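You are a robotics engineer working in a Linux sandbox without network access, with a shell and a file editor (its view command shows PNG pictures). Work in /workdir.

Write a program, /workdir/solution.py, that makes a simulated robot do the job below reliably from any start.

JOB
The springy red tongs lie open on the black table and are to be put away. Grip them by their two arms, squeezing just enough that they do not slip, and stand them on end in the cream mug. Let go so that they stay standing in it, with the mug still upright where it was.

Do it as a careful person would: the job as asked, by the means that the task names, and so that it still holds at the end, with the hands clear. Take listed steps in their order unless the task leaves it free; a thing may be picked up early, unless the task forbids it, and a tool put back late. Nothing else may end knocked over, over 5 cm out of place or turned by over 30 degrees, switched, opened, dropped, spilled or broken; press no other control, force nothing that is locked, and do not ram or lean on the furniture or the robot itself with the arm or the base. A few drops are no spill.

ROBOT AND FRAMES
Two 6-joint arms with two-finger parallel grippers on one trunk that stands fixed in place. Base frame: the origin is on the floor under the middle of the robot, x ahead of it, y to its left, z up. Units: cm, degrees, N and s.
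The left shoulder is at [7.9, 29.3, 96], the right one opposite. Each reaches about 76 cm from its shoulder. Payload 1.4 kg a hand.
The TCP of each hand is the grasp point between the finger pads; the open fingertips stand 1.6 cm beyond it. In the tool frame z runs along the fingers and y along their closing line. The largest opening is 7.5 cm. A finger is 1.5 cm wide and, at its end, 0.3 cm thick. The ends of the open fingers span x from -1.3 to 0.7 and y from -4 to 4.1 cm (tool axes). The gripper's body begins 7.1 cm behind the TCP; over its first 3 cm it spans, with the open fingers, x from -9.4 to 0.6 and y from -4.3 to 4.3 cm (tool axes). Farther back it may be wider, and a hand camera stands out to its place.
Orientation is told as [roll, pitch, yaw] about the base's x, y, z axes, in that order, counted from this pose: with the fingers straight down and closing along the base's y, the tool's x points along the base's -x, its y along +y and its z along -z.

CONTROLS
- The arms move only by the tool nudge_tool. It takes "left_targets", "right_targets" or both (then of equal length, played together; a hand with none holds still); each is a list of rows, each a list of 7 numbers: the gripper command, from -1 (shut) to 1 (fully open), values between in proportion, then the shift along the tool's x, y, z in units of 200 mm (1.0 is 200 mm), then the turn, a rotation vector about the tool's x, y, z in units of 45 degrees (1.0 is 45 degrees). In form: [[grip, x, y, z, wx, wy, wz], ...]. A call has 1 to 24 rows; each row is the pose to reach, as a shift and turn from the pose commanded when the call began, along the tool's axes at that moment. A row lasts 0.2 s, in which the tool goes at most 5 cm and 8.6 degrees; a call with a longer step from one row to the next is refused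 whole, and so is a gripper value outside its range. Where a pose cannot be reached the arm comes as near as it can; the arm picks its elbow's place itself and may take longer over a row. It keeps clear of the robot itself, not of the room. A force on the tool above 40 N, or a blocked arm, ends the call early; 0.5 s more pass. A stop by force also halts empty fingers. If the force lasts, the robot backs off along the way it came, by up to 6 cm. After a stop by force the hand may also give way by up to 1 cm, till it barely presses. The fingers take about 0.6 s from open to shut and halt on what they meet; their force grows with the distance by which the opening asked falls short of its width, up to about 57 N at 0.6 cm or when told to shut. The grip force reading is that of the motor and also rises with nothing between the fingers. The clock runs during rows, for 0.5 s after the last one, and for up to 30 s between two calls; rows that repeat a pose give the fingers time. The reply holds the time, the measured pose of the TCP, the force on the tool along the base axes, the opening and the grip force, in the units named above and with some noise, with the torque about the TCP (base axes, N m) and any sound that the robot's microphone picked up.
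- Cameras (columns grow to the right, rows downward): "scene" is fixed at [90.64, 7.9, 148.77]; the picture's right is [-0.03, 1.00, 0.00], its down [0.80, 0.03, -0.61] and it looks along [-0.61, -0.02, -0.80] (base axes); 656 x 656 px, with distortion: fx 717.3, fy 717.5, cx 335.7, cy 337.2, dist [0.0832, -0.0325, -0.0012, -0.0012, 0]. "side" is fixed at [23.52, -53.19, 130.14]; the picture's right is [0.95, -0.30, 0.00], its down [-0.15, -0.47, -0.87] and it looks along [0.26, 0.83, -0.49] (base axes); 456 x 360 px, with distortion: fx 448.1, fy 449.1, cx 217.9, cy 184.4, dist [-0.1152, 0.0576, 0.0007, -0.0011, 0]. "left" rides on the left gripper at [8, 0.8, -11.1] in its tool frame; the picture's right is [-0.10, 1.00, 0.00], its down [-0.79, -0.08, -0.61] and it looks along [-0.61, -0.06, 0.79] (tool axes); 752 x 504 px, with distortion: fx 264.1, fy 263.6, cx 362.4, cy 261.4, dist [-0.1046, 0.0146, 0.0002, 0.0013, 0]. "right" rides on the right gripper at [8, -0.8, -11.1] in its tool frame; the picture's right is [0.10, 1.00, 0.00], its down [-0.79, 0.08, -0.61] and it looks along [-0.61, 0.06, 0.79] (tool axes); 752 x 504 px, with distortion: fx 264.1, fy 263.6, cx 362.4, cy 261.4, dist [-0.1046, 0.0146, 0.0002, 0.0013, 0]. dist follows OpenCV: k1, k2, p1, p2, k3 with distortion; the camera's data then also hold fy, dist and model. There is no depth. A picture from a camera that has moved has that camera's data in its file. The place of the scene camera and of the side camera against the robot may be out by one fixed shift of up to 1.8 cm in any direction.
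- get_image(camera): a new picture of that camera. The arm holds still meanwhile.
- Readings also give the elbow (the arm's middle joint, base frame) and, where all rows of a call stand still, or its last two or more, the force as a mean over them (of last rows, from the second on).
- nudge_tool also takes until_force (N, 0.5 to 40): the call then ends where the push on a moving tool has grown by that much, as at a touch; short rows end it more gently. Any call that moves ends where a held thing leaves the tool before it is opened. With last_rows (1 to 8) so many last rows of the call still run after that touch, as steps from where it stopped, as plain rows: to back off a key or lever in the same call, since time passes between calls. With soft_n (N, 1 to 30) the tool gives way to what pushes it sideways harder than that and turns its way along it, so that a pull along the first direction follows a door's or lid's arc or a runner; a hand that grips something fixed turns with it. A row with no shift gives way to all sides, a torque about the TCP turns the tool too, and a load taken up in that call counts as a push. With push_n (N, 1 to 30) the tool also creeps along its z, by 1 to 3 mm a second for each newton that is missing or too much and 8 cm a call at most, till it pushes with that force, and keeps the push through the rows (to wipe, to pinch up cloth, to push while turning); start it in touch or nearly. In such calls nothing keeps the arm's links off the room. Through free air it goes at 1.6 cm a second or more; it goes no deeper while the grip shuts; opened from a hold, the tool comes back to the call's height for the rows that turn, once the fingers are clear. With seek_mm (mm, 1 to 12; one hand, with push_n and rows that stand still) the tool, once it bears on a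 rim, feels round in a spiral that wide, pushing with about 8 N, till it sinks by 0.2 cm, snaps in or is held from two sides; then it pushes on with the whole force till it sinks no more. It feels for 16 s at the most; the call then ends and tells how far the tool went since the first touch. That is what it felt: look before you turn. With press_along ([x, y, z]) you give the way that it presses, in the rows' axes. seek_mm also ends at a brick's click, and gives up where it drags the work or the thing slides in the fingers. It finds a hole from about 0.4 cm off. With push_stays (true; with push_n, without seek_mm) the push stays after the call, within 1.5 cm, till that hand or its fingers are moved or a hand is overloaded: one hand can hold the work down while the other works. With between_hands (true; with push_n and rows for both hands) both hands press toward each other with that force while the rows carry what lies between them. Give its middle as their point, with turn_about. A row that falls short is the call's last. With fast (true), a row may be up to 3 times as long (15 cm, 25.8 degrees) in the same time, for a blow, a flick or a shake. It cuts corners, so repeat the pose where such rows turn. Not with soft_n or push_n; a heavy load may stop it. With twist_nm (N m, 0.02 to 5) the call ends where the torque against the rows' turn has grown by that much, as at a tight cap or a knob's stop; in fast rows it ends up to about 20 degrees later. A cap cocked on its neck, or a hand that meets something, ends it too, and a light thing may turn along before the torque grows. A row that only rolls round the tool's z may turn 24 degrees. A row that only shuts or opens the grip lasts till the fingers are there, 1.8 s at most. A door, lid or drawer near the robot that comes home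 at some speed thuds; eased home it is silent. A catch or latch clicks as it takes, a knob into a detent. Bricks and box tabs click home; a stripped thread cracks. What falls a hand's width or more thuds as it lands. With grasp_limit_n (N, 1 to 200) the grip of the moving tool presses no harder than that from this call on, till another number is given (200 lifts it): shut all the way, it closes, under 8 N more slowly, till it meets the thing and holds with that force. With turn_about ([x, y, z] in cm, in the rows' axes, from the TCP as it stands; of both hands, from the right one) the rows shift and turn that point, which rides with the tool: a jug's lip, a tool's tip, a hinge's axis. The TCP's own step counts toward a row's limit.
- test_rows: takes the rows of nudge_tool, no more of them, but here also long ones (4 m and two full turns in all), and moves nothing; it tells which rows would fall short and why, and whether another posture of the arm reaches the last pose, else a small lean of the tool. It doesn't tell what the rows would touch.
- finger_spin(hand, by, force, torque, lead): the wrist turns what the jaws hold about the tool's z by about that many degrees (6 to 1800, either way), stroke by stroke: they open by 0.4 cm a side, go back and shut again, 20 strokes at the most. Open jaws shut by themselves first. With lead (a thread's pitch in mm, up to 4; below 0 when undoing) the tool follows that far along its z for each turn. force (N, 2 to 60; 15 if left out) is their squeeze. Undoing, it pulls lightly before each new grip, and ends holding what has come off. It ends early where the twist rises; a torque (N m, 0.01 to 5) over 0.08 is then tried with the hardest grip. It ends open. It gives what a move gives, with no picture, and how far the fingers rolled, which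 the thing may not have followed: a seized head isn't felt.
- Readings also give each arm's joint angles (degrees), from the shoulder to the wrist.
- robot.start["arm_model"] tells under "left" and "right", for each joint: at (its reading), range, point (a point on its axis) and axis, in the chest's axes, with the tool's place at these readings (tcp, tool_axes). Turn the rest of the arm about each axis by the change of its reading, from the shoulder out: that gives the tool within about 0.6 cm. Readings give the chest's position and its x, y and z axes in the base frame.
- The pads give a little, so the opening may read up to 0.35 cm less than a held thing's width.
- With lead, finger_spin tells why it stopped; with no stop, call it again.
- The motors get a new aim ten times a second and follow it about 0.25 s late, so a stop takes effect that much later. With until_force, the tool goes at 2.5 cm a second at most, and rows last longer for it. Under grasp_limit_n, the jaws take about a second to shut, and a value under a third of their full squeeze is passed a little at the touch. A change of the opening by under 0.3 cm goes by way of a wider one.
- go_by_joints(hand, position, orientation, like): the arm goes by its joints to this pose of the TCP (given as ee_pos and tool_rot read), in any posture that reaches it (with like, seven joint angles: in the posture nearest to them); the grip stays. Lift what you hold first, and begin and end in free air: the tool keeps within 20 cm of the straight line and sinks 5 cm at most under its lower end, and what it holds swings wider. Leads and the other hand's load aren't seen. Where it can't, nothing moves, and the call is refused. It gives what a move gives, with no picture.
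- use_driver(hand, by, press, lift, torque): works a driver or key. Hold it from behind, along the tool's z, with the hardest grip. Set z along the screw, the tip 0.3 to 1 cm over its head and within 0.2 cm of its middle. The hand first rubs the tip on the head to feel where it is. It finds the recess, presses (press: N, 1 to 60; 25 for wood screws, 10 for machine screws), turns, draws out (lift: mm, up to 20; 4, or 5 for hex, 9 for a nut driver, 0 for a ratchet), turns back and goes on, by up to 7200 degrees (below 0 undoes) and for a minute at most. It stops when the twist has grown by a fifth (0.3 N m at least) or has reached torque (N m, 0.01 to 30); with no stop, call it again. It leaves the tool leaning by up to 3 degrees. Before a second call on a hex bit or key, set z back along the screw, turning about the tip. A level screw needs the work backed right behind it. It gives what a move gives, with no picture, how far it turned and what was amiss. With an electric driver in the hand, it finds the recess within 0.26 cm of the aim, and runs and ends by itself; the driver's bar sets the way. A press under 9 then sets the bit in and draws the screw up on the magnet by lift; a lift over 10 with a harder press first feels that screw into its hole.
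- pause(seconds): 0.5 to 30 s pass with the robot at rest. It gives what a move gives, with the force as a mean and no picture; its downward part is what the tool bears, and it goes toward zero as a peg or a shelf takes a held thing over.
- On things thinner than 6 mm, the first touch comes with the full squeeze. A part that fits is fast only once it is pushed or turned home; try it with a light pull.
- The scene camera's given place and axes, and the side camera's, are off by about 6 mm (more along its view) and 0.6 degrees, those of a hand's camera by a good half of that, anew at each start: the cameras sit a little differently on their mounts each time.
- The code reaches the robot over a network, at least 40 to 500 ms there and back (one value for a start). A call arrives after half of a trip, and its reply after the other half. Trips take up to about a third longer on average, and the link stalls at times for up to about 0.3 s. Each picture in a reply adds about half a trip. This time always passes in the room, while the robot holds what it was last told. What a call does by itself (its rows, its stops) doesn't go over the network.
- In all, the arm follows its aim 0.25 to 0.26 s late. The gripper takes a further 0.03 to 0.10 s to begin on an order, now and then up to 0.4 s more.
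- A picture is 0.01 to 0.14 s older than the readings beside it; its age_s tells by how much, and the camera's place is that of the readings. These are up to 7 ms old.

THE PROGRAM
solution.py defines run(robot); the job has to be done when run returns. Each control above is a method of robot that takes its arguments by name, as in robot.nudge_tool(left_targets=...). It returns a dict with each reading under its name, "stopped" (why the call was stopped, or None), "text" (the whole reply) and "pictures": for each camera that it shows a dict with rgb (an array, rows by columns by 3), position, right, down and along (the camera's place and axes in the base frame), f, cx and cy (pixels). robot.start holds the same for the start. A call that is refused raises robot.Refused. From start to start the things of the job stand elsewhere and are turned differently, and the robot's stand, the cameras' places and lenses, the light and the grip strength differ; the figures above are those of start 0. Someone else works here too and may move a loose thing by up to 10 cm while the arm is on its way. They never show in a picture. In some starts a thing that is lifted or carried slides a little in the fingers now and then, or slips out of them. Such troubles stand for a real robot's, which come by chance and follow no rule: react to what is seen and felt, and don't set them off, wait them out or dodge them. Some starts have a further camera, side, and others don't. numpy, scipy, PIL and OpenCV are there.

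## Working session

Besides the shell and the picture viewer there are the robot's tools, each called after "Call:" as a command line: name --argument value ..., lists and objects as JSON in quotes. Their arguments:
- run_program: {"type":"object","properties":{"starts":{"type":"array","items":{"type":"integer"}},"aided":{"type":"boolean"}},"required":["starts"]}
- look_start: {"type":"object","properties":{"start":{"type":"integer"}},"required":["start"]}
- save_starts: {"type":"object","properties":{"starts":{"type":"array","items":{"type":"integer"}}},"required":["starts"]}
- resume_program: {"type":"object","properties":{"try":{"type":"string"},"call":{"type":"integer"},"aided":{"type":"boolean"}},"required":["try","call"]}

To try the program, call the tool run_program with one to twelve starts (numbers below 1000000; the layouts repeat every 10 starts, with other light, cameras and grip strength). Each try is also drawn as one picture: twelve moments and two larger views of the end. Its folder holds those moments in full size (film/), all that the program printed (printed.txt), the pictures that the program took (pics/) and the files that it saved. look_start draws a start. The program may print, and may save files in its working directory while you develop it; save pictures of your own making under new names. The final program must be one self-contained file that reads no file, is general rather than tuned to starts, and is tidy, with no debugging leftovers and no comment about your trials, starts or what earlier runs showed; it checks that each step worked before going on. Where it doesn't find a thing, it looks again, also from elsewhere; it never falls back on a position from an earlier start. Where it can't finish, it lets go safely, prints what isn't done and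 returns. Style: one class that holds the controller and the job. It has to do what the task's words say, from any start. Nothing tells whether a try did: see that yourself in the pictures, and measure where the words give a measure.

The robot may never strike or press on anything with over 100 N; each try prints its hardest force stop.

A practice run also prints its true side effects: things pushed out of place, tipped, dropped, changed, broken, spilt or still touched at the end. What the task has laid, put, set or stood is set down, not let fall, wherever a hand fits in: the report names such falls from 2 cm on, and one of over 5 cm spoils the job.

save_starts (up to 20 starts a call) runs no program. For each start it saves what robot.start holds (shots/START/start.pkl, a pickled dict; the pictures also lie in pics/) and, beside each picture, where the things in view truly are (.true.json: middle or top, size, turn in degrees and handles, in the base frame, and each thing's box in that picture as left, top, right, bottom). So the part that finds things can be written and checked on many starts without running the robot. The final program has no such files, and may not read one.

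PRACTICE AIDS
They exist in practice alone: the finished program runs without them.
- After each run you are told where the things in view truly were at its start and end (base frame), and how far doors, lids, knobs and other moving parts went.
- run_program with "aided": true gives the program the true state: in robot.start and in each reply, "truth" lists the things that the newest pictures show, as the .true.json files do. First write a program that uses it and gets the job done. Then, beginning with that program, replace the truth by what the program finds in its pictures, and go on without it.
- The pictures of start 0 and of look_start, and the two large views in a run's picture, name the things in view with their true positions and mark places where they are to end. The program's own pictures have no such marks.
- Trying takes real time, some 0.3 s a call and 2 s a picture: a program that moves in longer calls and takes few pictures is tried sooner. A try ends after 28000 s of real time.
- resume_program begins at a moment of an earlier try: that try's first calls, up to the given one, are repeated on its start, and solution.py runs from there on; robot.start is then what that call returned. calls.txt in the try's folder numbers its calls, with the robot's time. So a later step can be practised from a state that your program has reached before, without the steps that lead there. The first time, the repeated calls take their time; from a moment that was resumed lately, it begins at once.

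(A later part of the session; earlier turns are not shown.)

View /workdir/m0.png

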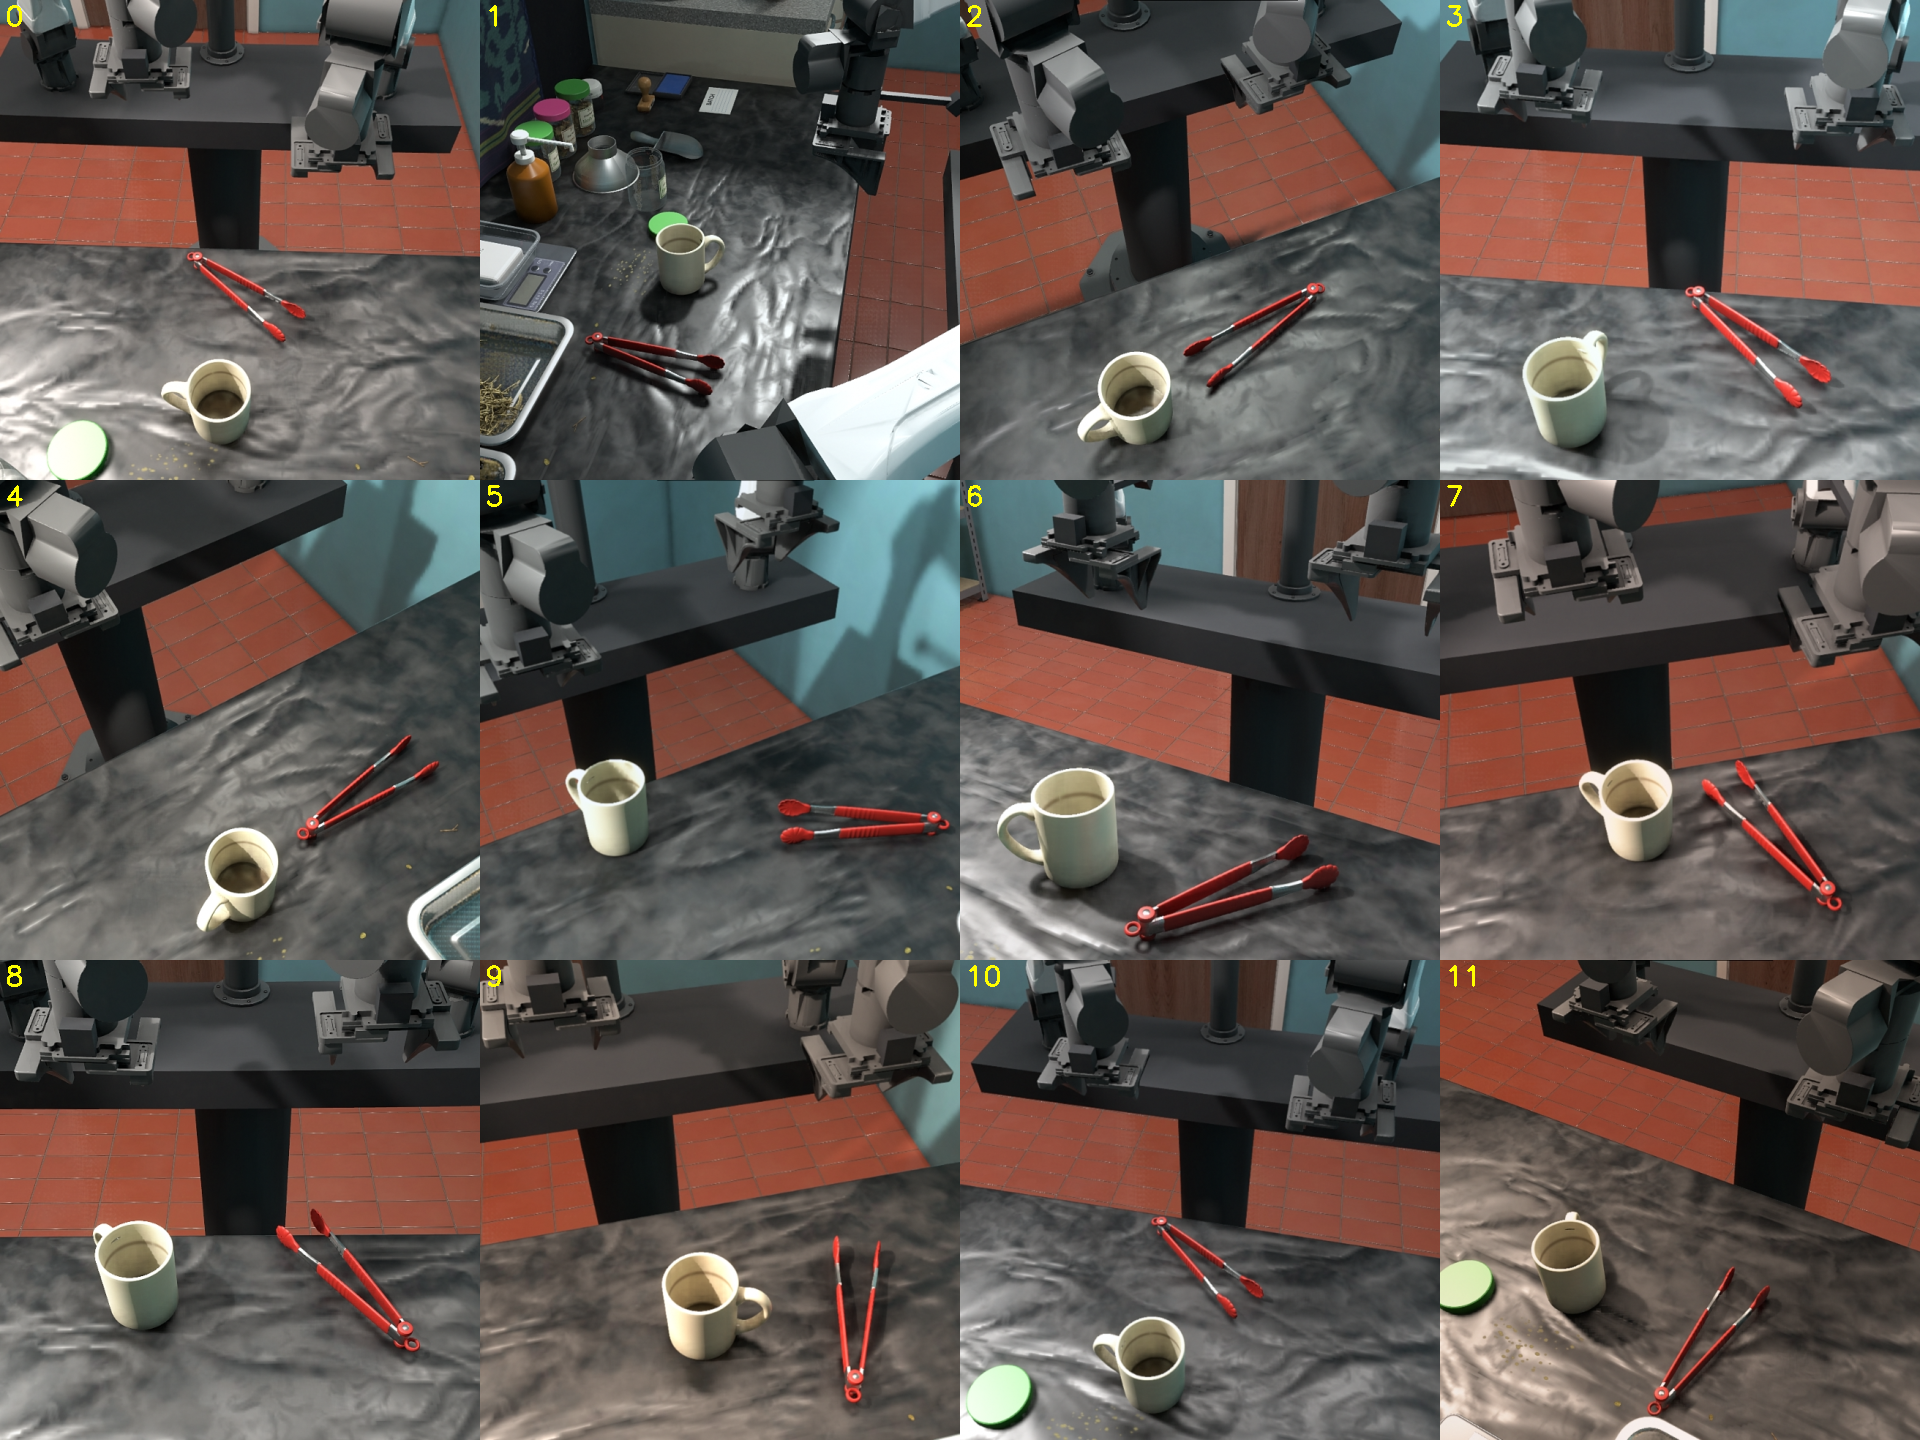

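```bash
cd /workdir; cat > show2.py <<'E'
import pickle, json, numpy as np, cv2, glob
ims=[]
for i in [6,7,8,9,5,3]:
    s=pickle.load(open(f'shots/{i}/start.pkl','rb'))
    t=json.load(open(f'shots/{i}/pics/000_scene.true.json'))
    b=[x for x in t['things'] if x['name']=='tongs'][0]['box']
    im=s['pictures']['scene']['rgb'][:,:,::-1].copy()
    cx,cy=(b[0]+b[2])/2,(b[1]+b[3])/2; r=max(b[2]-b[0],b[3]-b[1])/2+15
    sc=640/(2*r)
    M=np.array([[sc,0,320-sc*cx],[0,sc,320-sc*cy]])
    ims.append(cv2.warpAffine(im,M,(640,640),flags=cv2.INTER_CUBIC))
cv2.imwrite('m2.png',np.vstack([np.hstack(ims[r*3:r*3+3]) for r in range(2)]))
E
python3 show2.py
```

```text
(no output)
```

View /workdir/m2.png

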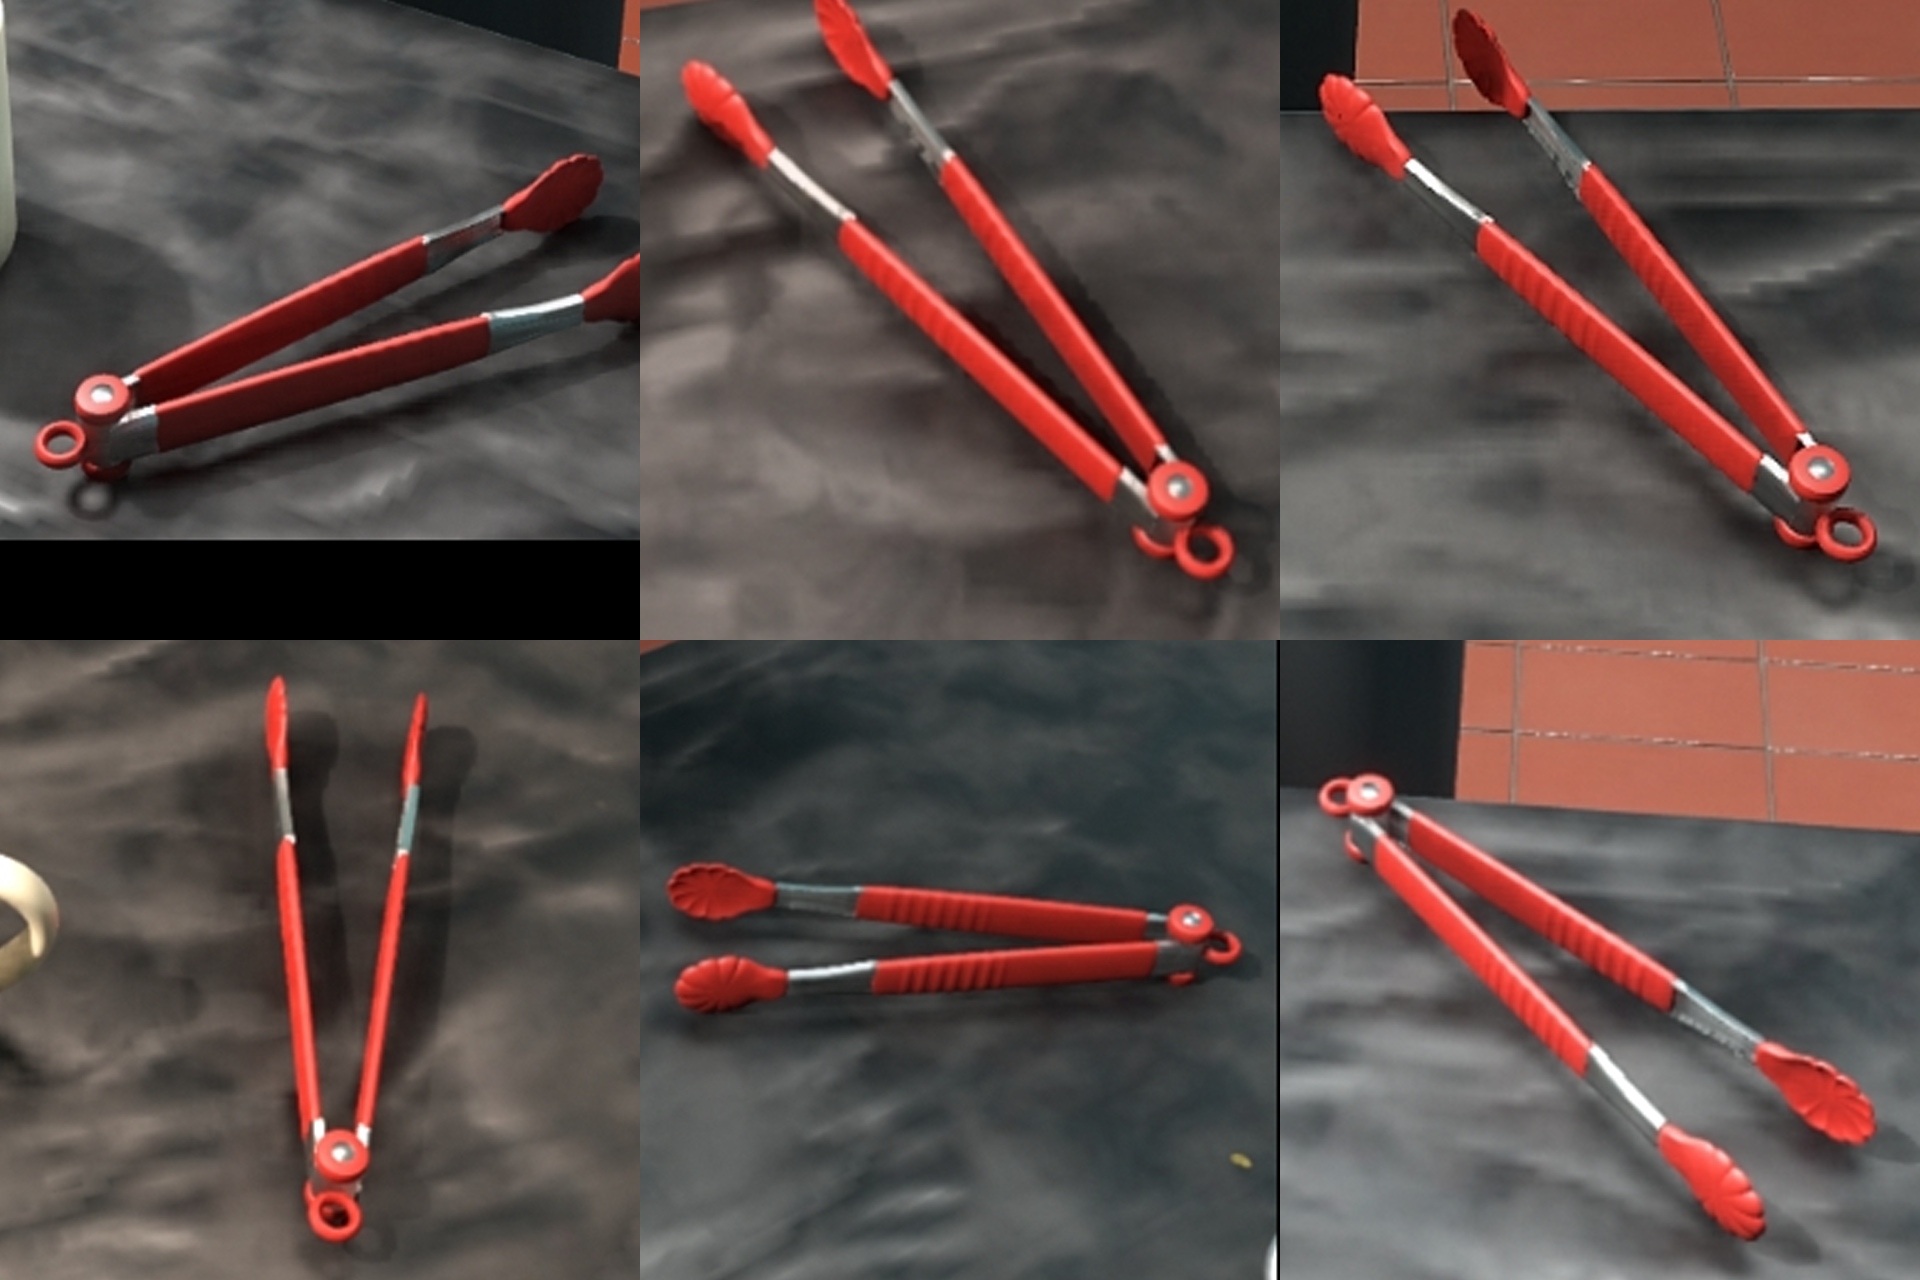

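```bash
mkdir -p /workdir/dev; cd /workdir/dev; cat > kin.py <<'E'
import numpy as np
from scipy.spatial.transform import Rotation as Rot
R0=np.diag([-1.,1.,-1.])
def rpy2R(rpy): return Rot.from_euler('xyz',rpy,degrees=True).as_matrix()@R0
def R2rpy(R): return Rot.from_matrix(R@R0.T).as_euler('xyz',degrees=True)
def rot(axis,deg):
    a=np.radians(deg); x,y,z=axis
    K=np.array([[0,-z,y],[z,0,-x],[-y,x,0]])
    return np.eye(3)+np.sin(a)*K+(1-np.cos(a))*K@K
J=[0,1,3,4,5,6]
class Arm:
    def __init__(s,start,hand):
        m=start['arm_model'][hand]
        C=np.array(start['chest axes']).T; o=np.array(start['chest position'])
        s.at=np.array(m['at'])[J]
        s.axis=np.array(m['axis'])[J]@C.T; s.axis/=np.linalg.norm(s.axis,axis=1)[:,None]
        s.point=np.array(m['point'])[J]@C.T+o
        s.lo,s.hi=np.array(m['range'])[J].T
        s.p0=C@m['tcp']+o; s.R0=Rot.from_matrix(C@np.array(m['tool_axes']).T).as_matrix()
    def fk(s,q,full=False):
        R=np.eye(3); t=np.zeros(3); ax=[]; pts=[]
        for a,p,d in zip(s.axis,s.point,q-s.at):
            ax.append(R@a); pts.append(R@p+t)
            Q=rot(a,d); t=t+R@(p-Q@p); R=R@Q
        if full: return R@s.p0+t,R@s.R0,np.array(ax),np.array(pts)
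        return R@s.p0+t,R@s.R0
    def ik(s,p,R,q=None,it=40):
        q=s.at.copy() if q is None else q.copy()
        for i in range(it):
            P,Q,ax,pts=s.fk(q,True)
            e=np.r_[p-P,20*Rot.from_matrix(R@Q.T).as_rotvec()]
            if np.linalg.norm(e)<0.02: return q
            Jm=np.vstack([np.cross(ax,P-pts).T,20*ax.T])
            d=np.degrees(np.linalg.solve(Jm.T@Jm+0.5*np.eye(6),Jm.T@e))
            d*=min(1,30/np.abs(d).max())
            q=np.clip(q+d,s.lo,s.hi)
        return None
E
python3 -c "
from kin import *
import pickle
s=pickle.load(open('../shots/0/start.pkl','rb'))
s2=pickle.load(open('../shots/1/start.pkl','rb'))
for h in ('left','right'):
    a=Arm(s,h)
    p,R=a.fk(np.array(s2[h+'_joint angles'])[J]); print(p,R2rpy(R),s2[h+'_ee_pos'],s2[h+'_tool_rot'],s2[h+'_joint angles'])
    for q in ([0,0,90,0,90,0],[0,0,0,0,90,0],[0,90,0,0,90,0],[0,0,90,90,90,0],[0,0,90,0,120,0],[0,0,90,0,90,30],[30,0,90,0,90,0]):
        p,R,ax,pts=a.fk(np.array(q,float),True); print(q,np.round(p,2),np.round(R.T,2).tolist()); print('   ',np.round(pts,2).tolist())
"
```

```text
[31.56354424 53.39715267 95.92792671] [0.85907752 0.02641131 0.18788301] [31.58, 53.36, 95.95] [0.9, 0.0, 0.2] [-37.7, 23.6, 0.0, 80.7, 75.2, 90.7, -37.5]
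[0, 0, 90, 0, 90, 0] [ 56.54  30.   124.  ] [[0.0, 0.0, -1.0], [0.0, 1.0, 0.0], [1.0, -0.0, 0.0]]
    [[6.02, 30.02, 91.91], [8.01, 30.01, 96.0], [8.02, 30.01, 122.4], [32.52, 30.01, 128.4], [39.91, 30.01, 132.35], [43.45, 30.01, 128.4]]
[0, 0, 0, 0, 90, 0] [  6.42  30.02 170.93] [[1.0, -0.0, 0.0], [0.0, 1.0, 0.0], [-0.0, -0.0, 1.0]]
    [[6.02, 30.02, 91.91], [8.01, 30.01, 96.0], [8.02, 30.01, 122.4], [2.02, 30.02, 146.9], [-1.93, 30.02, 154.29], [2.02, 30.02, 157.83]]
[0, 90, 0, 0, 90, 0] [82.94 30.   97.59] [[0.0, 0.0, -1.0], [0.0, 1.0, 0.0], [1.0, -0.0, 0.0]]
    [[6.02, 30.02, 91.91], [8.01, 30.01, 96.0], [34.41, 30.01, 95.99], [58.91, 30.0, 101.99], [66.3, 30.0, 105.94], [69.84, 30.0, 102.0]]
[0, 0, 90, 90, 90, 0] [ 28.11  30.01 104.37] [[-1.0, 0.0, -0.0], [0.0, 1.0, -0.0], [0.0, -0.0, -1.0]]
    [[6.02, 30.02, 91.91], [8.01, 30.01, 96.0], [8.02, 30.01, 122.4], [32.52, 30.01, 128.4], [36.47, 30.01, 121.0], [32.52, 30.01, 117.47]]
[0, 0, 90, 0, 120, 0] [ 54.32  38.32 124.  ] [[0.0, 0.0, -1.0], [-0.5, 0.87, -0.0], [0.87, 0.5, 0.0]]
    [[6.02, 30.02, 91.91], [8.01, 30.01, 96.0], [8.02, 30.01, 122.4], [32.52, 30.01, 128.4], [39.91, 30.01, 132.35], [42.97, 31.78, 128.4]]
[0, 0, 90, 0, 90, 30] [ 56.54  27.8  124.59] [[-0.0, -0.5, -0.87], [0.0, 0.87, -0.5], [1.0, -0.0, -0.0]]
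    [[6.02, 30.02, 91.91], [8.01, 30.01, 96.0], [8.02, 30.01, 122.4], [32.52, 30.01, 128.4], [39.91, 30.01, 132.35], [43.45, 30.01, 128.4]]
[30, 0, 90, 0, 90, 0] [ 49.77   4.74 124.  ] [[0.0, 0.0, -1.0], [0.5, 0.87, 0.0], [0.87, -0.5, 0.0]]
    [[6.02, 30.02, 91.91], [7.74, 29.02, 96.0], [7.75, 29.01, 122.4], [28.96, 16.76, 128.4], [35.36, 13.06, 132.35], [38.43, 11.3, 128.4]]
[ 30.48556149 -13.50563122  98.24079031] [ 0.40116867  0.11428933 -0.10718315] [30.47, -13.5, 98.28] [0.4, 0.1, -0.1] [29.5, 13.1, 0.0, 89.4, 77.4, 89.6, 29.6]
[0, 0, 90, 0, 90, 0] [ 56.53 -29.99 123.99] [[-0.0, -0.0, -1.0], [0.0, 1.0, -0.0], [1.0, -0.0, -0.0]]
    [[6.0, -29.98, 91.91], [8.01, -29.98, 96.0], [8.0, -29.98, 122.4], [32.51, -29.98, 128.39], [39.9, -29.98, 132.34], [43.43, -29.99, 128.4]]
[0, 0, 0, 0, 90, 0] [  6.4  -29.98 170.93] [[1.0, -0.0, -0.0], [0.0, 1.0, -0.0], [0.0, 0.0, 1.0]]
    [[6.0, -29.98, 91.91], [8.01, -29.98, 96.0], [8.0, -29.98, 122.4], [2.0, -29.98, 146.9], [-1.95, -29.98, 154.29], [2.0, -29.98, 157.82]]
[0, 90, 0, 0, 90, 0] [ 82.94 -29.99  97.61] [[-0.0, -0.0, -1.0], [0.0, 1.0, -0.0], [1.0, -0.0, -0.0]]
    [[6.0, -29.98, 91.91], [8.01, -29.98, 96.0], [34.4, -29.99, 96.01], [58.91, -29.99, 102.0], [66.3, -29.99, 105.95], [69.83, -30.0, 102.01]]
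[0, 0, 90, 90, 90, 0] [ 28.11 -29.99 104.36] [[-1.0, 0.0, 0.0], [0.0, 1.0, 0.0], [-0.0, 0.0, -1.0]]
    [[6.0, -29.98, 91.91], [8.01, -29.98, 96.0], [8.0, -29.98, 122.4], [32.51, -29.98, 128.39], [36.45, -29.98, 121.0], [32.51, -29.99, 117.47]]
[0, 0, 90, 0, 120, 0] [ 54.3  -38.31 123.99] [[-0.0, -0.0, -1.0], [0.5, 0.87, -0.0], [0.87, -0.5, -0.0]]
    [[6.0, -29.98, 91.91], [8.01, -29.98, 96.0], [8.0, -29.98, 122.4], [32.51, -29.98, 128.39], [39.9, -29.98, 132.34], [42.95, -31.75, 128.4]]
[0, 0, 90, 0, 90, 30] [ 56.54 -27.79 124.58] [[0.0, 0.5, -0.87], [0.0, 0.87, 0.5], [1.0, -0.0, -0.0]]
    [[6.0, -29.98, 91.91], [8.01, -29.98, 96.0], [8.0, -29.98, 122.4], [32.51, -29.98, 128.39], [39.9, -29.98, 132.34], [43.43, -29.99, 128.4]]
[30, 0, 90, 0, 90, 0] [ 49.77  -4.72 123.99] [[-0.0, -0.0, -1.0], [-0.5, 0.87, -0.0], [0.87, 0.5, -0.0]]
    [[6.0, -29.98, 91.91], [7.74, -28.98, 96.0], [7.73, -28.98, 122.4], [28.96, -16.73, 128.39], [35.36, -13.04, 132.34], [38.42, -11.28, 128.4]]
```

```bash
cd /workdir/dev; cat > cam.py <<'E'
import numpy as np, cv2
class Cam:
    def __init__(s,pic):
        s.rgb=pic.get('rgb'); s.p=np.array(pic['position'],float)
        s.R=np.array([pic['right'],pic['down'],pic['along']],float).T
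        s.K=np.array([[pic['f'],0,pic['cx']],[0,pic.get('fy',pic['f']),pic['cy']],[0,0,1.]]); s.d=np.array(pic.get('dist',np.zeros(5)),float)
    def project(s,P):
        c=(np.atleast_2d(P)-s.p)@s.R
        x,y=c[:,0]/c[:,2],c[:,1]/c[:,2]; r=x*x+y*y; k1,k2,p1,p2,k3=s.d
        f=1+r*(k1+r*(k2+r*k3))
        return np.c_[s.K[0,0]*(x*f+2*p1*x*y+p2*(r+2*x*x))+s.K[0,2], s.K[1,1]*(y*f+p1*(r+2*y*y)+2*p2*x*y)+s.K[1,2]]
    def rays(s,uv):
        n=cv2.undistortPointsIter(np.array(uv,float).reshape(-1,1,2),s.K,s.d,None,None,(3,50,1e-6)).reshape(-1,2)
        return np.c_[n,np.ones(len(n))]@s.R.T
    def on_plane(s,uv,z):
        r=s.rays(uv); return s.p+r*((z-s.p[2])/r[:,2])[:,None]
E
python3 -c "
from cam import *
import pickle,json
ims=[]
for i in [9,19,4,11]:
    s=pickle.load(open(f'../shots/{i}/start.pkl','rb'))
    t=[x for x in json.load(open(f'../shots/{i}/pics/000_scene.true.json'))['things'] if x['name']=='tongs'][0]
    c=Cam(s['pictures']['scene']); y=np.radians(t['yaw']); u=np.array([np.cos(y),np.sin(y),0]); v=np.array([-u[1],u[0],0])
    X,Y=np.meshgrid(np.arange(-13,13,1/35),np.arange(6,-7,-1/35))
    P=np.array(t['centre'])+X.reshape(-1,1)*u+Y.reshape(-1,1)*v
    uv=c.project(P).reshape(*X.shape,2).astype('f4')
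    im=cv2.remap(c.rgb[:,:,::-1],uv[...,0],uv[...,1],cv2.INTER_CUBIC).copy()
    for k in range(-12,13,2): cv2.line(im,(int((k+13)*35),0),(int((k+13)*35),455),(0,255,255) if k else (255,255,0),1)
    for k in range(-6,7,2): cv2.line(im,(0,int((6-k)*35)),(910,int((6-k)*35)),(0,255,255) if k else (255,255,0),1)
    h=np.array(t['handles'][0])-t['centre']; print(h@u,h@v, (c.p-t['centre'])@u,(c.p-t['centre'])@v,c.p[2]-77.5)
    cv2.circle(im,(int((h@u+13)*35),int((6-h@v)*35)),5,(0,255,0),-1)
    ims.append(im)
cv2.imwrite('a.png',np.vstack([np.hstack(ims[:2]),np.hstack(ims[2:])]))
"
```

```text
-2.373217362532058 -1.066695528338049 -44.982715560787824 7.387076605617234 63.120000000000005
-2.373217362532058 -1.066695528338049 -24.319516383238355 47.88667166222144 65.6
-2.3596510774270527 -1.0779827423467134 -35.3680026152409 -25.403796783321837 74.30000000000001
-2.3716829700386723 -1.197964894990059 -31.15533665710188 -19.995927029838942 63.08000000000001
```

View /workdir/dev/a.png

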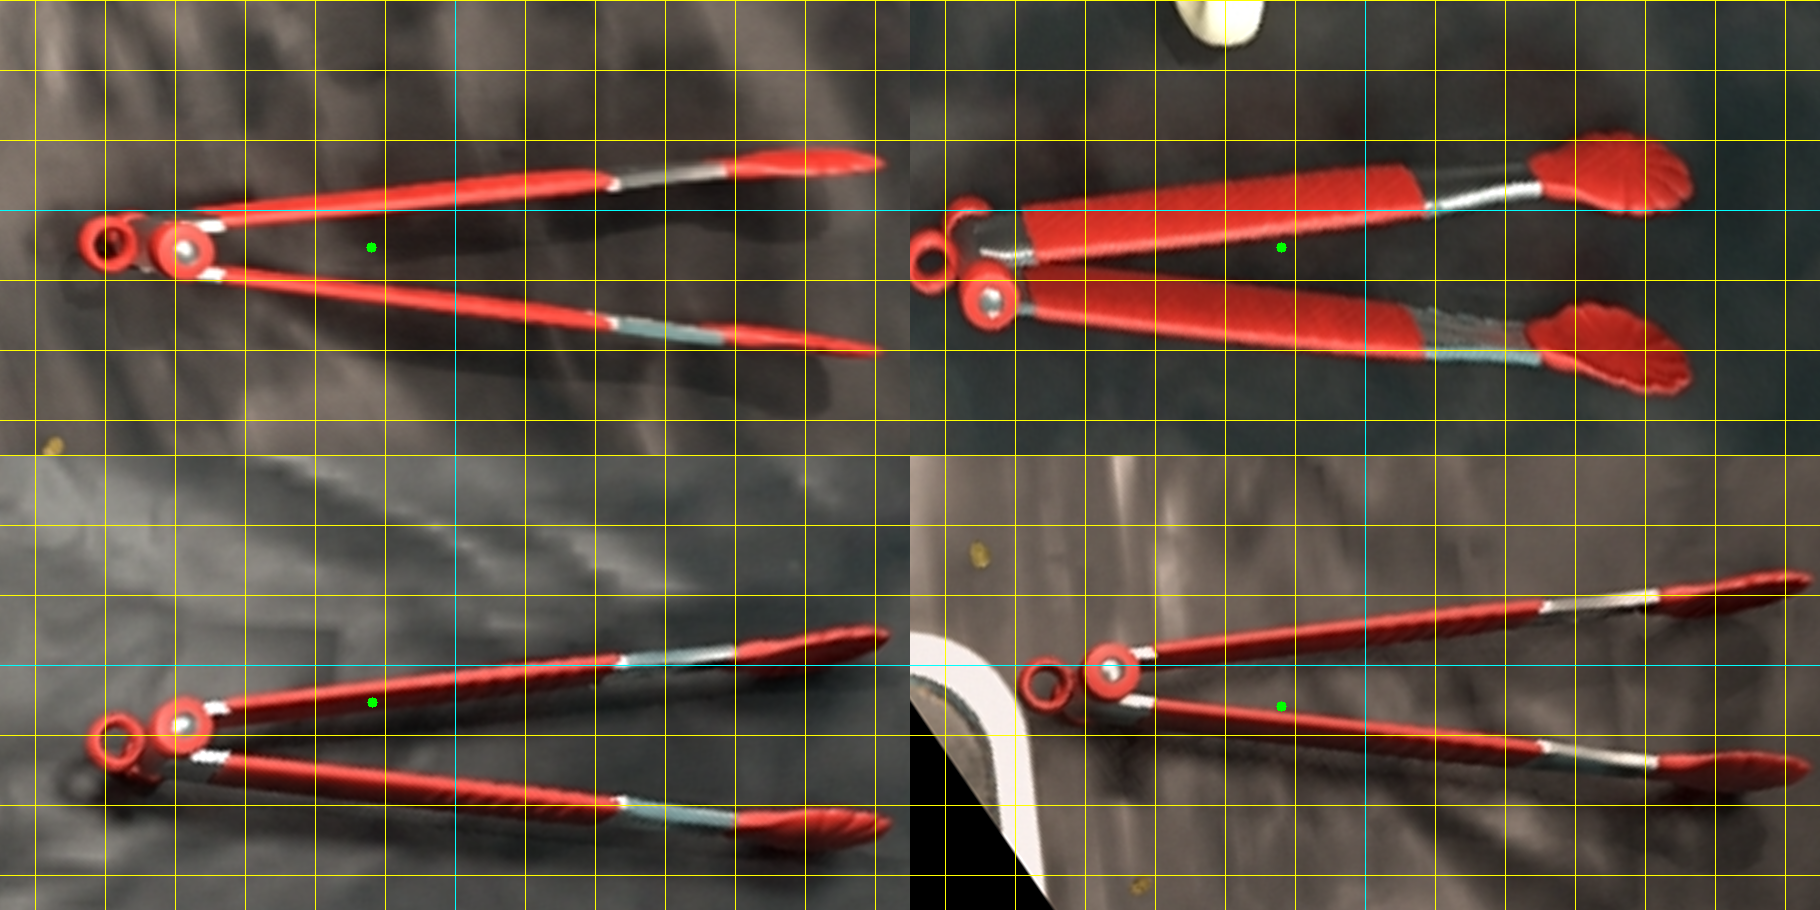

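```bash
cd /workdir/dev; cat > reach.py <<'E'
from kin import *
import pickle,json
s0=pickle.load(open('../shots/0/start.pkl','rb'))
arms={h:Arm(s0,h) for h in ('left','right')}
def aik(h,p,R):
    "closed form"
    a=arms[h]; sg=1 if h=='left' else -1
    W=p-16.63*R[:,2]-4.4*R[:,0]
    d=W[:2]-np.array([6,30*sg]); az=np.arctan2(d[1],d[0])
    n=np.array([-np.sin(az),np.cos(az),0]); r=np.array([np.cos(az),np.sin(az),0])
    z=R[:,2]; zp=z-(z@n)*n; 
    if np.linalg.norm(zp)<1e-3: return None
    zp/=np.linalg.norm(zp)
    P4=W-7.4*zp; x=(P4[:2]-[6,30*sg])@r[:2]-2; y=P4[2]-96
    L1=26.4; L2=np.hypot(24.5,6); D=np.hypot(x,y)
    c=(D*D-L1*L1-L2*L2)/(2*L1*L2)
    if abs(c)>1: return None
    e=np.arccos(c); q2=np.arctan2(x,y)-np.arctan2(L2*np.sin(e),L1+L2*np.cos(e)); q3=e+np.arctan2(6,24.5)
    q4=np.arctan2(zp@r,zp[2])-q2-q3; q4=(q4+np.pi)%(2*np.pi)-np.pi
    q5=90+sg*np.degrees(np.arcsin(z@n))
    y0=n-(z@n)*z; y0/=np.linalg.norm(y0)
    q6=-sg*np.degrees(np.arctan2(np.cross(y0,R[:,1])@z,y0@R[:,1]))
    return np.array([-sg*np.degrees(az),np.degrees(q2),np.degrees(q3),np.degrees(q4),q5,q6])
def margin(h,q):
    if q is None: return -99
    a=arms[h]; lo=a.lo.copy(); lo[2]=22
    return min((q-lo).min(),(a.hi-q).min())
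if __name__=='__main__':
    for h in arms:
        q=np.array([20,30,80,40,60,50.]); print(aik(h,*arms[h].fk(q)))
    for i in range(10):
        T=json.load(open(f'../shots/{i}/pics/000_left.true.json'))['things']+json.load(open(f'../shots/{i}/pics/000_scene.true.json'))['things']
        t=[x for x in T if x['name']=='tongs'][0]; m=[x for x in T if x['name']=='mug'][0]
        y=np.radians(m['yaw']); mc=np.array(m['centre'])-1.85*np.array([np.cos(y),np.sin(y),0])
        y=np.radians(t['yaw']); u=np.array([np.cos(y),np.sin(y),0]); g=np.array(t['handles'][0]); dn=np.array([0,0,-1.])
        print('layout',i,g,t['yaw'],mc.round(1))
        for h in arms:
            for opt in (1,-1):
                row=[]
                for a in (-45,-30,-15,0,15,30,45):
                    ar=np.radians(a); z=np.cos(ar)*dn+np.sin(ar)*u; x=opt*(np.cos(ar)*u-np.sin(ar)*dn)
                    R=np.c_[x,np.cross(z,x),z]
                    mg=margin(h,aik(h,g,R))
                    res=''
                    for end,hgt in ((1,13.5),(-1,9.2)):
                        n=0
                        for hd in range(0,360,10):
                            hv=np.array([np.cos(np.radians(hd)),np.sin(np.radians(hd)),0]); U=dn*end
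                            z=np.cos(ar)*hv+np.sin(ar)*U; x=opt*(np.cos(ar)*U-np.sin(ar)*hv); R=np.c_[x,np.cross(z,x),z]
                            if min(margin(h,aik(h,np.r_[mc[:2],76.7+hgt+dz],R)) for dz in (0,11))>5: n+=1
                        res+=f'{n:2d} '
                    row.append(f'{a:3d}:{mg:3.0f} {res}' if mg>3 else ' '*14)
                if ''.join(row).strip(): print('  ',h[0],'A' if opt>0 else 'B','|'.join(row))
E
python3 reach.py
```

```text
[19.99284326 30.0228001  79.96233882 40.02723398 59.98722775 49.97476577]
[20.01569218 30.02679653 79.96910299 39.98990354 60.00734844 50.02579064]
layout 0 [45.2  4.4 77.5] 53.0 [65.8  4.1 80.7]
   l A -45:  8  0  0 |-30: 17  0  0 |-15: 24 12  0 |  0: 30 13  0 | 15: 34 10  0 | 30: 31  6  0 | 45: 23  0  0 
   l B -45:  7  0  0 |-30: 21  0  8 |-15: 29  0 11 |  0: 33  0 13 | 15: 32  0  6 | 30: 26  0  0 | 45: 19  0  0 
   r B               |              |              |              | 15: 31  0  9 | 30: 61  0  2 | 45: 72  0  0 
layout 1 [60.7 12.4 77.5] 173.0 [59.6 -5.9 80.7]
   l A -45: 63  0  0 |-30: 37  0  0 |              |              |              |              |              
layout 2 [55.7 -0.6 77.5] -78.0 [ 60.6 -20.8  80.7]
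   l B               |              |              |              |              | 30:  9  0  0 | 45: 40  0  0 
layout 3 [49.7 10.7 77.5] 48.0 [63.1 -7.3 80.7]
   l A               |              |-15:  9 10  0 |  0: 15 10  0 | 15: 20  8  0 | 30: 24  0  0 | 45: 28  0  0 
   l B               |              |-15: 15  0  9 |  0: 28  0 11 | 15: 38  0 10 | 30: 43  0  0 | 45: 39  0  0 
   r B               |              |              |              |              | 30: 23  0  0 | 45: 55  0  0 
layout 4 [60.9 11.6 77.5] 93.0 [63.  -6.9 80.7]
layout 5 [60.3 15.4 77.5] -121.0 [ 44.4 -13.8  80.7]
layout 6 [56.6 15.6 77.5] 144.0 [57.4  0.3 80.7]
   l A -45: 71  0  0 |-30: 58  0  0 |-15: 28  0  0 |              |              |              |              
layout 7 [46.6 13.6 77.5] -158.0 [41.  -2.3 80.7]
   l A -45: 54  0  5 |-30: 66  0  4 |-15: 53  0  3 |  0: 34  9  0 | 15: 10 14  0 |              |              
   r A -45: 50  0  5 |-30: 17  0  5 |              |              |              |              |              
layout 8 [46.7 13.3 77.5] -147.0 [ 47.4 -10.9  80.7]
   l A -45: 48  0  0 |-30: 61  0  2 |-15: 50  0  0 |  0: 35 14  0 | 15: 16 12  0 |              |              
   l B -45:  6  0  8 |-30:  6  0 12 |              |              |              |              |              
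   r A -45: 55  0  5 |-30: 23  0  4 |              |              |              |              |              
layout 9 [55.7 19.9 77.5] 158.0 [51.6  3.3 80.7]
   l A -45: 67  0  4 |-30: 67  0  3 |-15: 40  0  2 |              |              |              |              
```

```bash
cd /workdir/dev; cat > base.py <<'E'
class Dev:
    def __init__(s,robot):
        s.r=robot; s.last=robot.start; s.arms={h:Arm(robot.start,h) for h in ('left','right')}; s.grip={'left':1.,'right':1.}
    def pose(s,h): return np.array(s.last[h+'_ee_pos']),rpy2R(s.last[h+'_tool_rot'])
    def q(s,h): return np.array(s.last[h+'_joint angles'])[J]
    def show(s,h,tag=''):
        l=s.last
        print(tag,'t',l['time_s'],l[h+'_ee_pos'],l[h+'_tool_rot'],'F',l[h+'_contact_force'],'op',l[h+'_opening'],'gf',l[h+'_grip_force'],'stop',l['stopped'],list(l.get('pictures',{})))
    def truth(s):
        t=s.last.get('truth'); t=t['things'] if isinstance(t,dict) else t
        for x in t or []:
            if x['name'] in('tongs','mug'): print('   ',{k:v for k,v in x.items() if k!='box'})
    def play(s,h,poses,**kw):
        p0,R0_=s.pose(h)
        rows=[[s.grip[h],*(R0_.T@(p-p0)/20),*(Rot.from_matrix(R0_.T@R).as_rotvec(degrees=True)/45)] for p,R in poses]
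        s.last=s.r.nudge_tool(**{h+'_targets':[[float(v) for v in r] for r in rows]},**kw)
    def line(s,h,p,R,step=2.5,**kw):
        p0,R0_=s.pose(h); w=Rot.from_matrix(R@R0_.T).as_rotvec()
        n=int(max(1,np.ceil(np.linalg.norm(p-p0)/step),np.ceil(np.degrees(np.linalg.norm(w))/7)))
        s.play(h,[(p0+(p-p0)*k/n,Rot.from_rotvec(w*k/n).as_matrix()@R0_) for k in range(1,n+1)],**kw)
    def joints(s,h,p,R):
        a=s.arms[h]; q1=aik(h,p,R); q0=s.q(h)
        n=1
        while True:
            P=[a.fk(q0+(q1-q0)*k/n) for k in range(n+1)]
            if all(np.linalg.norm(A[0]-B[0])<4 and Rot.from_matrix(A[1].T@B[1]).magnitude()<np.radians(7.5) for A,B in zip(P,P[1:])): break
            n+=1
        P=P[1:]
        while P: s.play(h,P[:24]); P=P[24:]
    def hold(s,h,g,n=1,**kw):
        s.grip[h]=g; s.last=s.r.nudge_tool(**{h+'_targets':[[g,0,0,0,0,0,0]]*n},**kw)
    def pics(s,*c):
        for k in c: s.last=s.r.get_image(camera=k)
def aik(h,p,R):
    sg=1 if h=='left' else -1
    W=p-16.63*R[:,2]-4.4*R[:,0]
    d=W[:2]-np.array([6,30*sg]); az=np.arctan2(d[1],d[0])
    n=np.array([-np.sin(az),np.cos(az),0]); r=np.array([np.cos(az),np.sin(az),0])
    z=R[:,2]; zp=z-(z@n)*n; zp/=np.linalg.norm(zp)
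    P4=W-7.4*zp; x=(P4[:2]-[6,30*sg])@r[:2]-2; y=P4[2]-96
    L1=26.4; L2=np.hypot(24.5,6); D=np.hypot(x,y)
    c=(D*D-L1*L1-L2*L2)/(2*L1*L2)
    if abs(c)>1: return None
    e=np.arccos(c); q2=np.arctan2(x,y)-np.arctan2(L2*np.sin(e),L1+L2*np.cos(e)); q3=e+np.arctan2(6,24.5)
    q4=np.arctan2(zp@r,zp[2])-q2-q3; q4=(q4+np.pi)%(2*np.pi)-np.pi
    q5=90+sg*np.degrees(np.arcsin(z@n))
    y0=n-(z@n)*z; y0/=np.linalg.norm(y0)
    q6=-sg*np.degrees(np.arctan2(np.cross(y0,R[:,1])@z,y0@R[:,1]))
    return np.array([-sg*np.degrees(az),np.degrees(q2),np.degrees(q3),np.degrees(q4),q5,q6])
E
cat > e1.py <<'E'
def run(robot):
    d=Dev(robot); h='left'
    T=robot.start['truth']; print(type(T)); T=T['things'] if isinstance(T,dict) else T
    t=[x for x in T if x['name']=='tongs'][0]
    y=np.radians(t['yaw']); u=np.array([np.cos(y),np.sin(y),0]); g=np.array(t['handles'][0]); dn=np.array([0,0,-1.])
    ar=np.radians(5); z=np.cos(ar)*dn+np.sin(ar)*u; x=(np.cos(ar)*u-np.sin(ar)*dn); R=np.c_[x,np.cross(z,x),z]
    d.joints(h,g+[0,0,9],R); d.show(h,'hover'); print(d.last['text']); print(list(d.last))
    d.line(h,g+[0,0,9],R); d.show(h,'hover'); d.pics('left','scene','side')
    d.line(h,g+[0,0,3],R); d.show(h,'low'); d.line(h,g+[0,0,3],R); d.show(h,'low'); d.pics('left')
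    d.line(h,g+[0,0,0.7],R,step=0.5); d.show(h,'down'); d.pics('left','side'); d.truth()
    for w in (4,3.5,3,2.6,2.2,1.8,1.4,1.0):
        d.hold(h,w/3.75-1,3,grasp_limit_n=15); d.show(h,f'w{w}'); d.truth()
    d.pics('left','scene')
    d.line(h,g+[0,0,8],R,step=1.5); d.show(h,'lift'); d.pics('left','scene','side'); d.truth()
    for f in (10,7,5,4,3,2,1):
        d.hold(h,-1,8,grasp_limit_n=f); d.show(h,f'f{f}'); d.pics('left'); d.truth()
E
cat kin.py base.py e1.py > ../solution.py
```

```text
(no output)
```

Call:
run_program --starts '[8]' --aided true

```text
start 8: the program crashed; ended at 4 s after 5 calls; force stops 0; side effects: none; picture: runs/002_start8/film.png
truly, at the start (base frame, cm): tongs middle [45.4, 11.1, 77.5], turned -147.0 degrees; used mug top [47.4, -10.9, 76.7], turned -136.0 degrees; mug middle [46.1, -12.2, 80.7], turned -136.0 degrees; small screw lid middle [71.0, -14.0, 76.7], turned -90.0 degrees
truly, at the end (base frame, cm): tongs middle [45.4, 11.1, 77.5], turned -147.0 degrees; used mug top [47.4, -10.9, 76.7], turned -136.0 degrees; mug middle [46.1, -12.2, 80.7], turned -136.0 degrees; small screw lid middle [71.0, -14.0, 76.7], turned -90.0 degrees; scale tare button middle [87.1, 3.5, 77.7], slid to -0.0 (shut 0.0, open 0.2); scale power button middle [89.3, 3.5, 77.7], slid to -0.0 (shut 0.0, open 0.2)
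truly, parts that move: scale tare button slides from 0 (shut) to 2 (open) mm: -0 at the start, -0 to -0 on the way, -0 at the end; scale power button slides from 0 (shut) to 2 (open) mm: -0 at the start, -0 to -0 on the way, -0 at the end
<class 'list'>
hover t 1.9 [46.58, 13.18, 86.7] [0.3, 4.6, 32.4] F [-12.0, 2.4, -1.5] op 7.48 gf 0.0 stop None []
time_s: 1.9
left_ee_pos: [46.58, 13.18, 86.7]
left_tool_rot: [0.3, 4.6, 32.4]
left_contact_force: [-12.0, 2.4, -1.5]
left_ft_torque: [0.07, -0.03, -0.03]
left_opening: 7.48
left_grip_force: 0.0
left_joint angles: [16.9, 51.8, 0.0, 56.5, 74.9, 86.7, 49.2]
left_elbow: [27.81, 23.24, 112.28]
right_ee_pos: [30.41, -13.9, 95.89]
right_tool_rot: [0.6, -0.3, -0.1]
right_contact_force: [0.1, 0.3, 0.6]
right_ft_torque: [0.01, 0.0, 0.01]
right_opening: 7.51
right_grip_force: 0.0
right_joint angles: [28.9, 12.3, 0.0, 95.7, 71.5, 89.6, 29.1]
right_elbow: [12.62, -25.97, 121.82]
left joints allow a turn about the tool's z of: [170.0, -60.0]
chest position: [0.01, 0.0, 96.0]
chest axes: [[1.0, 0.0, 0.0], [0.0, 1.0, 0.0], [0.0, 0.0, 1.0]]
['stopped', 'text', 'time_s', 'left_ee_pos', 'left_tool_rot', 'left_contact_force', 'left_ft_torque', 'left_opening', 'left_grip_force', 'left_joint angles', 'left_elbow', 'right_ee_pos', 'right_tool_rot', 'right_contact_force', 'right_ft_torque', 'right_opening', 'right_grip_force', 'right_joint angles', 'right_elbow', "left joints allow a turn about the tool's z of", 'chest position', 'chest axes', 'truth', 'pictures']
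hover t 2.9 [46.9, 13.3, 86.65] [-0.5, 4.9, 32.9] F [-7.9, 1.1, 0.4] op 7.48 gf 0.0 stop None []
Traceback (most recent call last):
  File "solution.py", line 95, in run
    d.line(h,g+[0,0,3],R); d.show(h,'low'); d.line(h,g+[0,0,3],R); d.show(h,'low'); d.pics('left')
    ~~~~~~^^^^^^^^^^^^^^^
  File "solution.py", line 55, in line
    p0,R0_=s.pose(h); w=Rot.from_matrix(R@R0_.T).as_rotvec()
           ~~~~~~^^^
  File "solution.py", line 41, in pose
    def pose(s,h): return np.array(s.last[h+'_ee_pos']),rpy2R(s.last[h+'_tool_rot'])
                                   ~~~~~~^^^^^^^^^^^^^
KeyError: 'left_ee_pos'
```

```bash
cd /workdir/dev; sed -i 's/        for k in c: s.last=s.r.get_image(camera=k)/        for k in c: s.last={**s.last,**s.r.get_image(camera=k)}/' base.py; cat kin.py base.py e1.py > ../solution.py; ls -R ../runs | head -40; cat ../runs/002_start8/calls.txt
```

```text
../runs:
002_start8

../runs/002_start8:
calls.txt
film
film.png
pics
printed.txt
solution.py

../runs/002_start8/film:
00_0s.png
01_0s.png
02_0s.png
03_4s.png
04_4s.png
05_4s.png
06_4s.png
07_4s.png
08_4s.png
09_4s.png
10_4s.png
11_4s.png

../runs/002_start8/pics:
000_left.json
000_left.png
000_right.json
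000_right.png
000_scene.json
000_scene.png
000_side.json
000_side.png
003_left.json
003_left.png
004_scene.json
004_scene.png
005_side.json
005_side.png
1 1.9 s nudge_tool
2 2.9 s nudge_tool
3 3.2 s get_image
4 3.6 s get_image
5 4.1 s get_image
```

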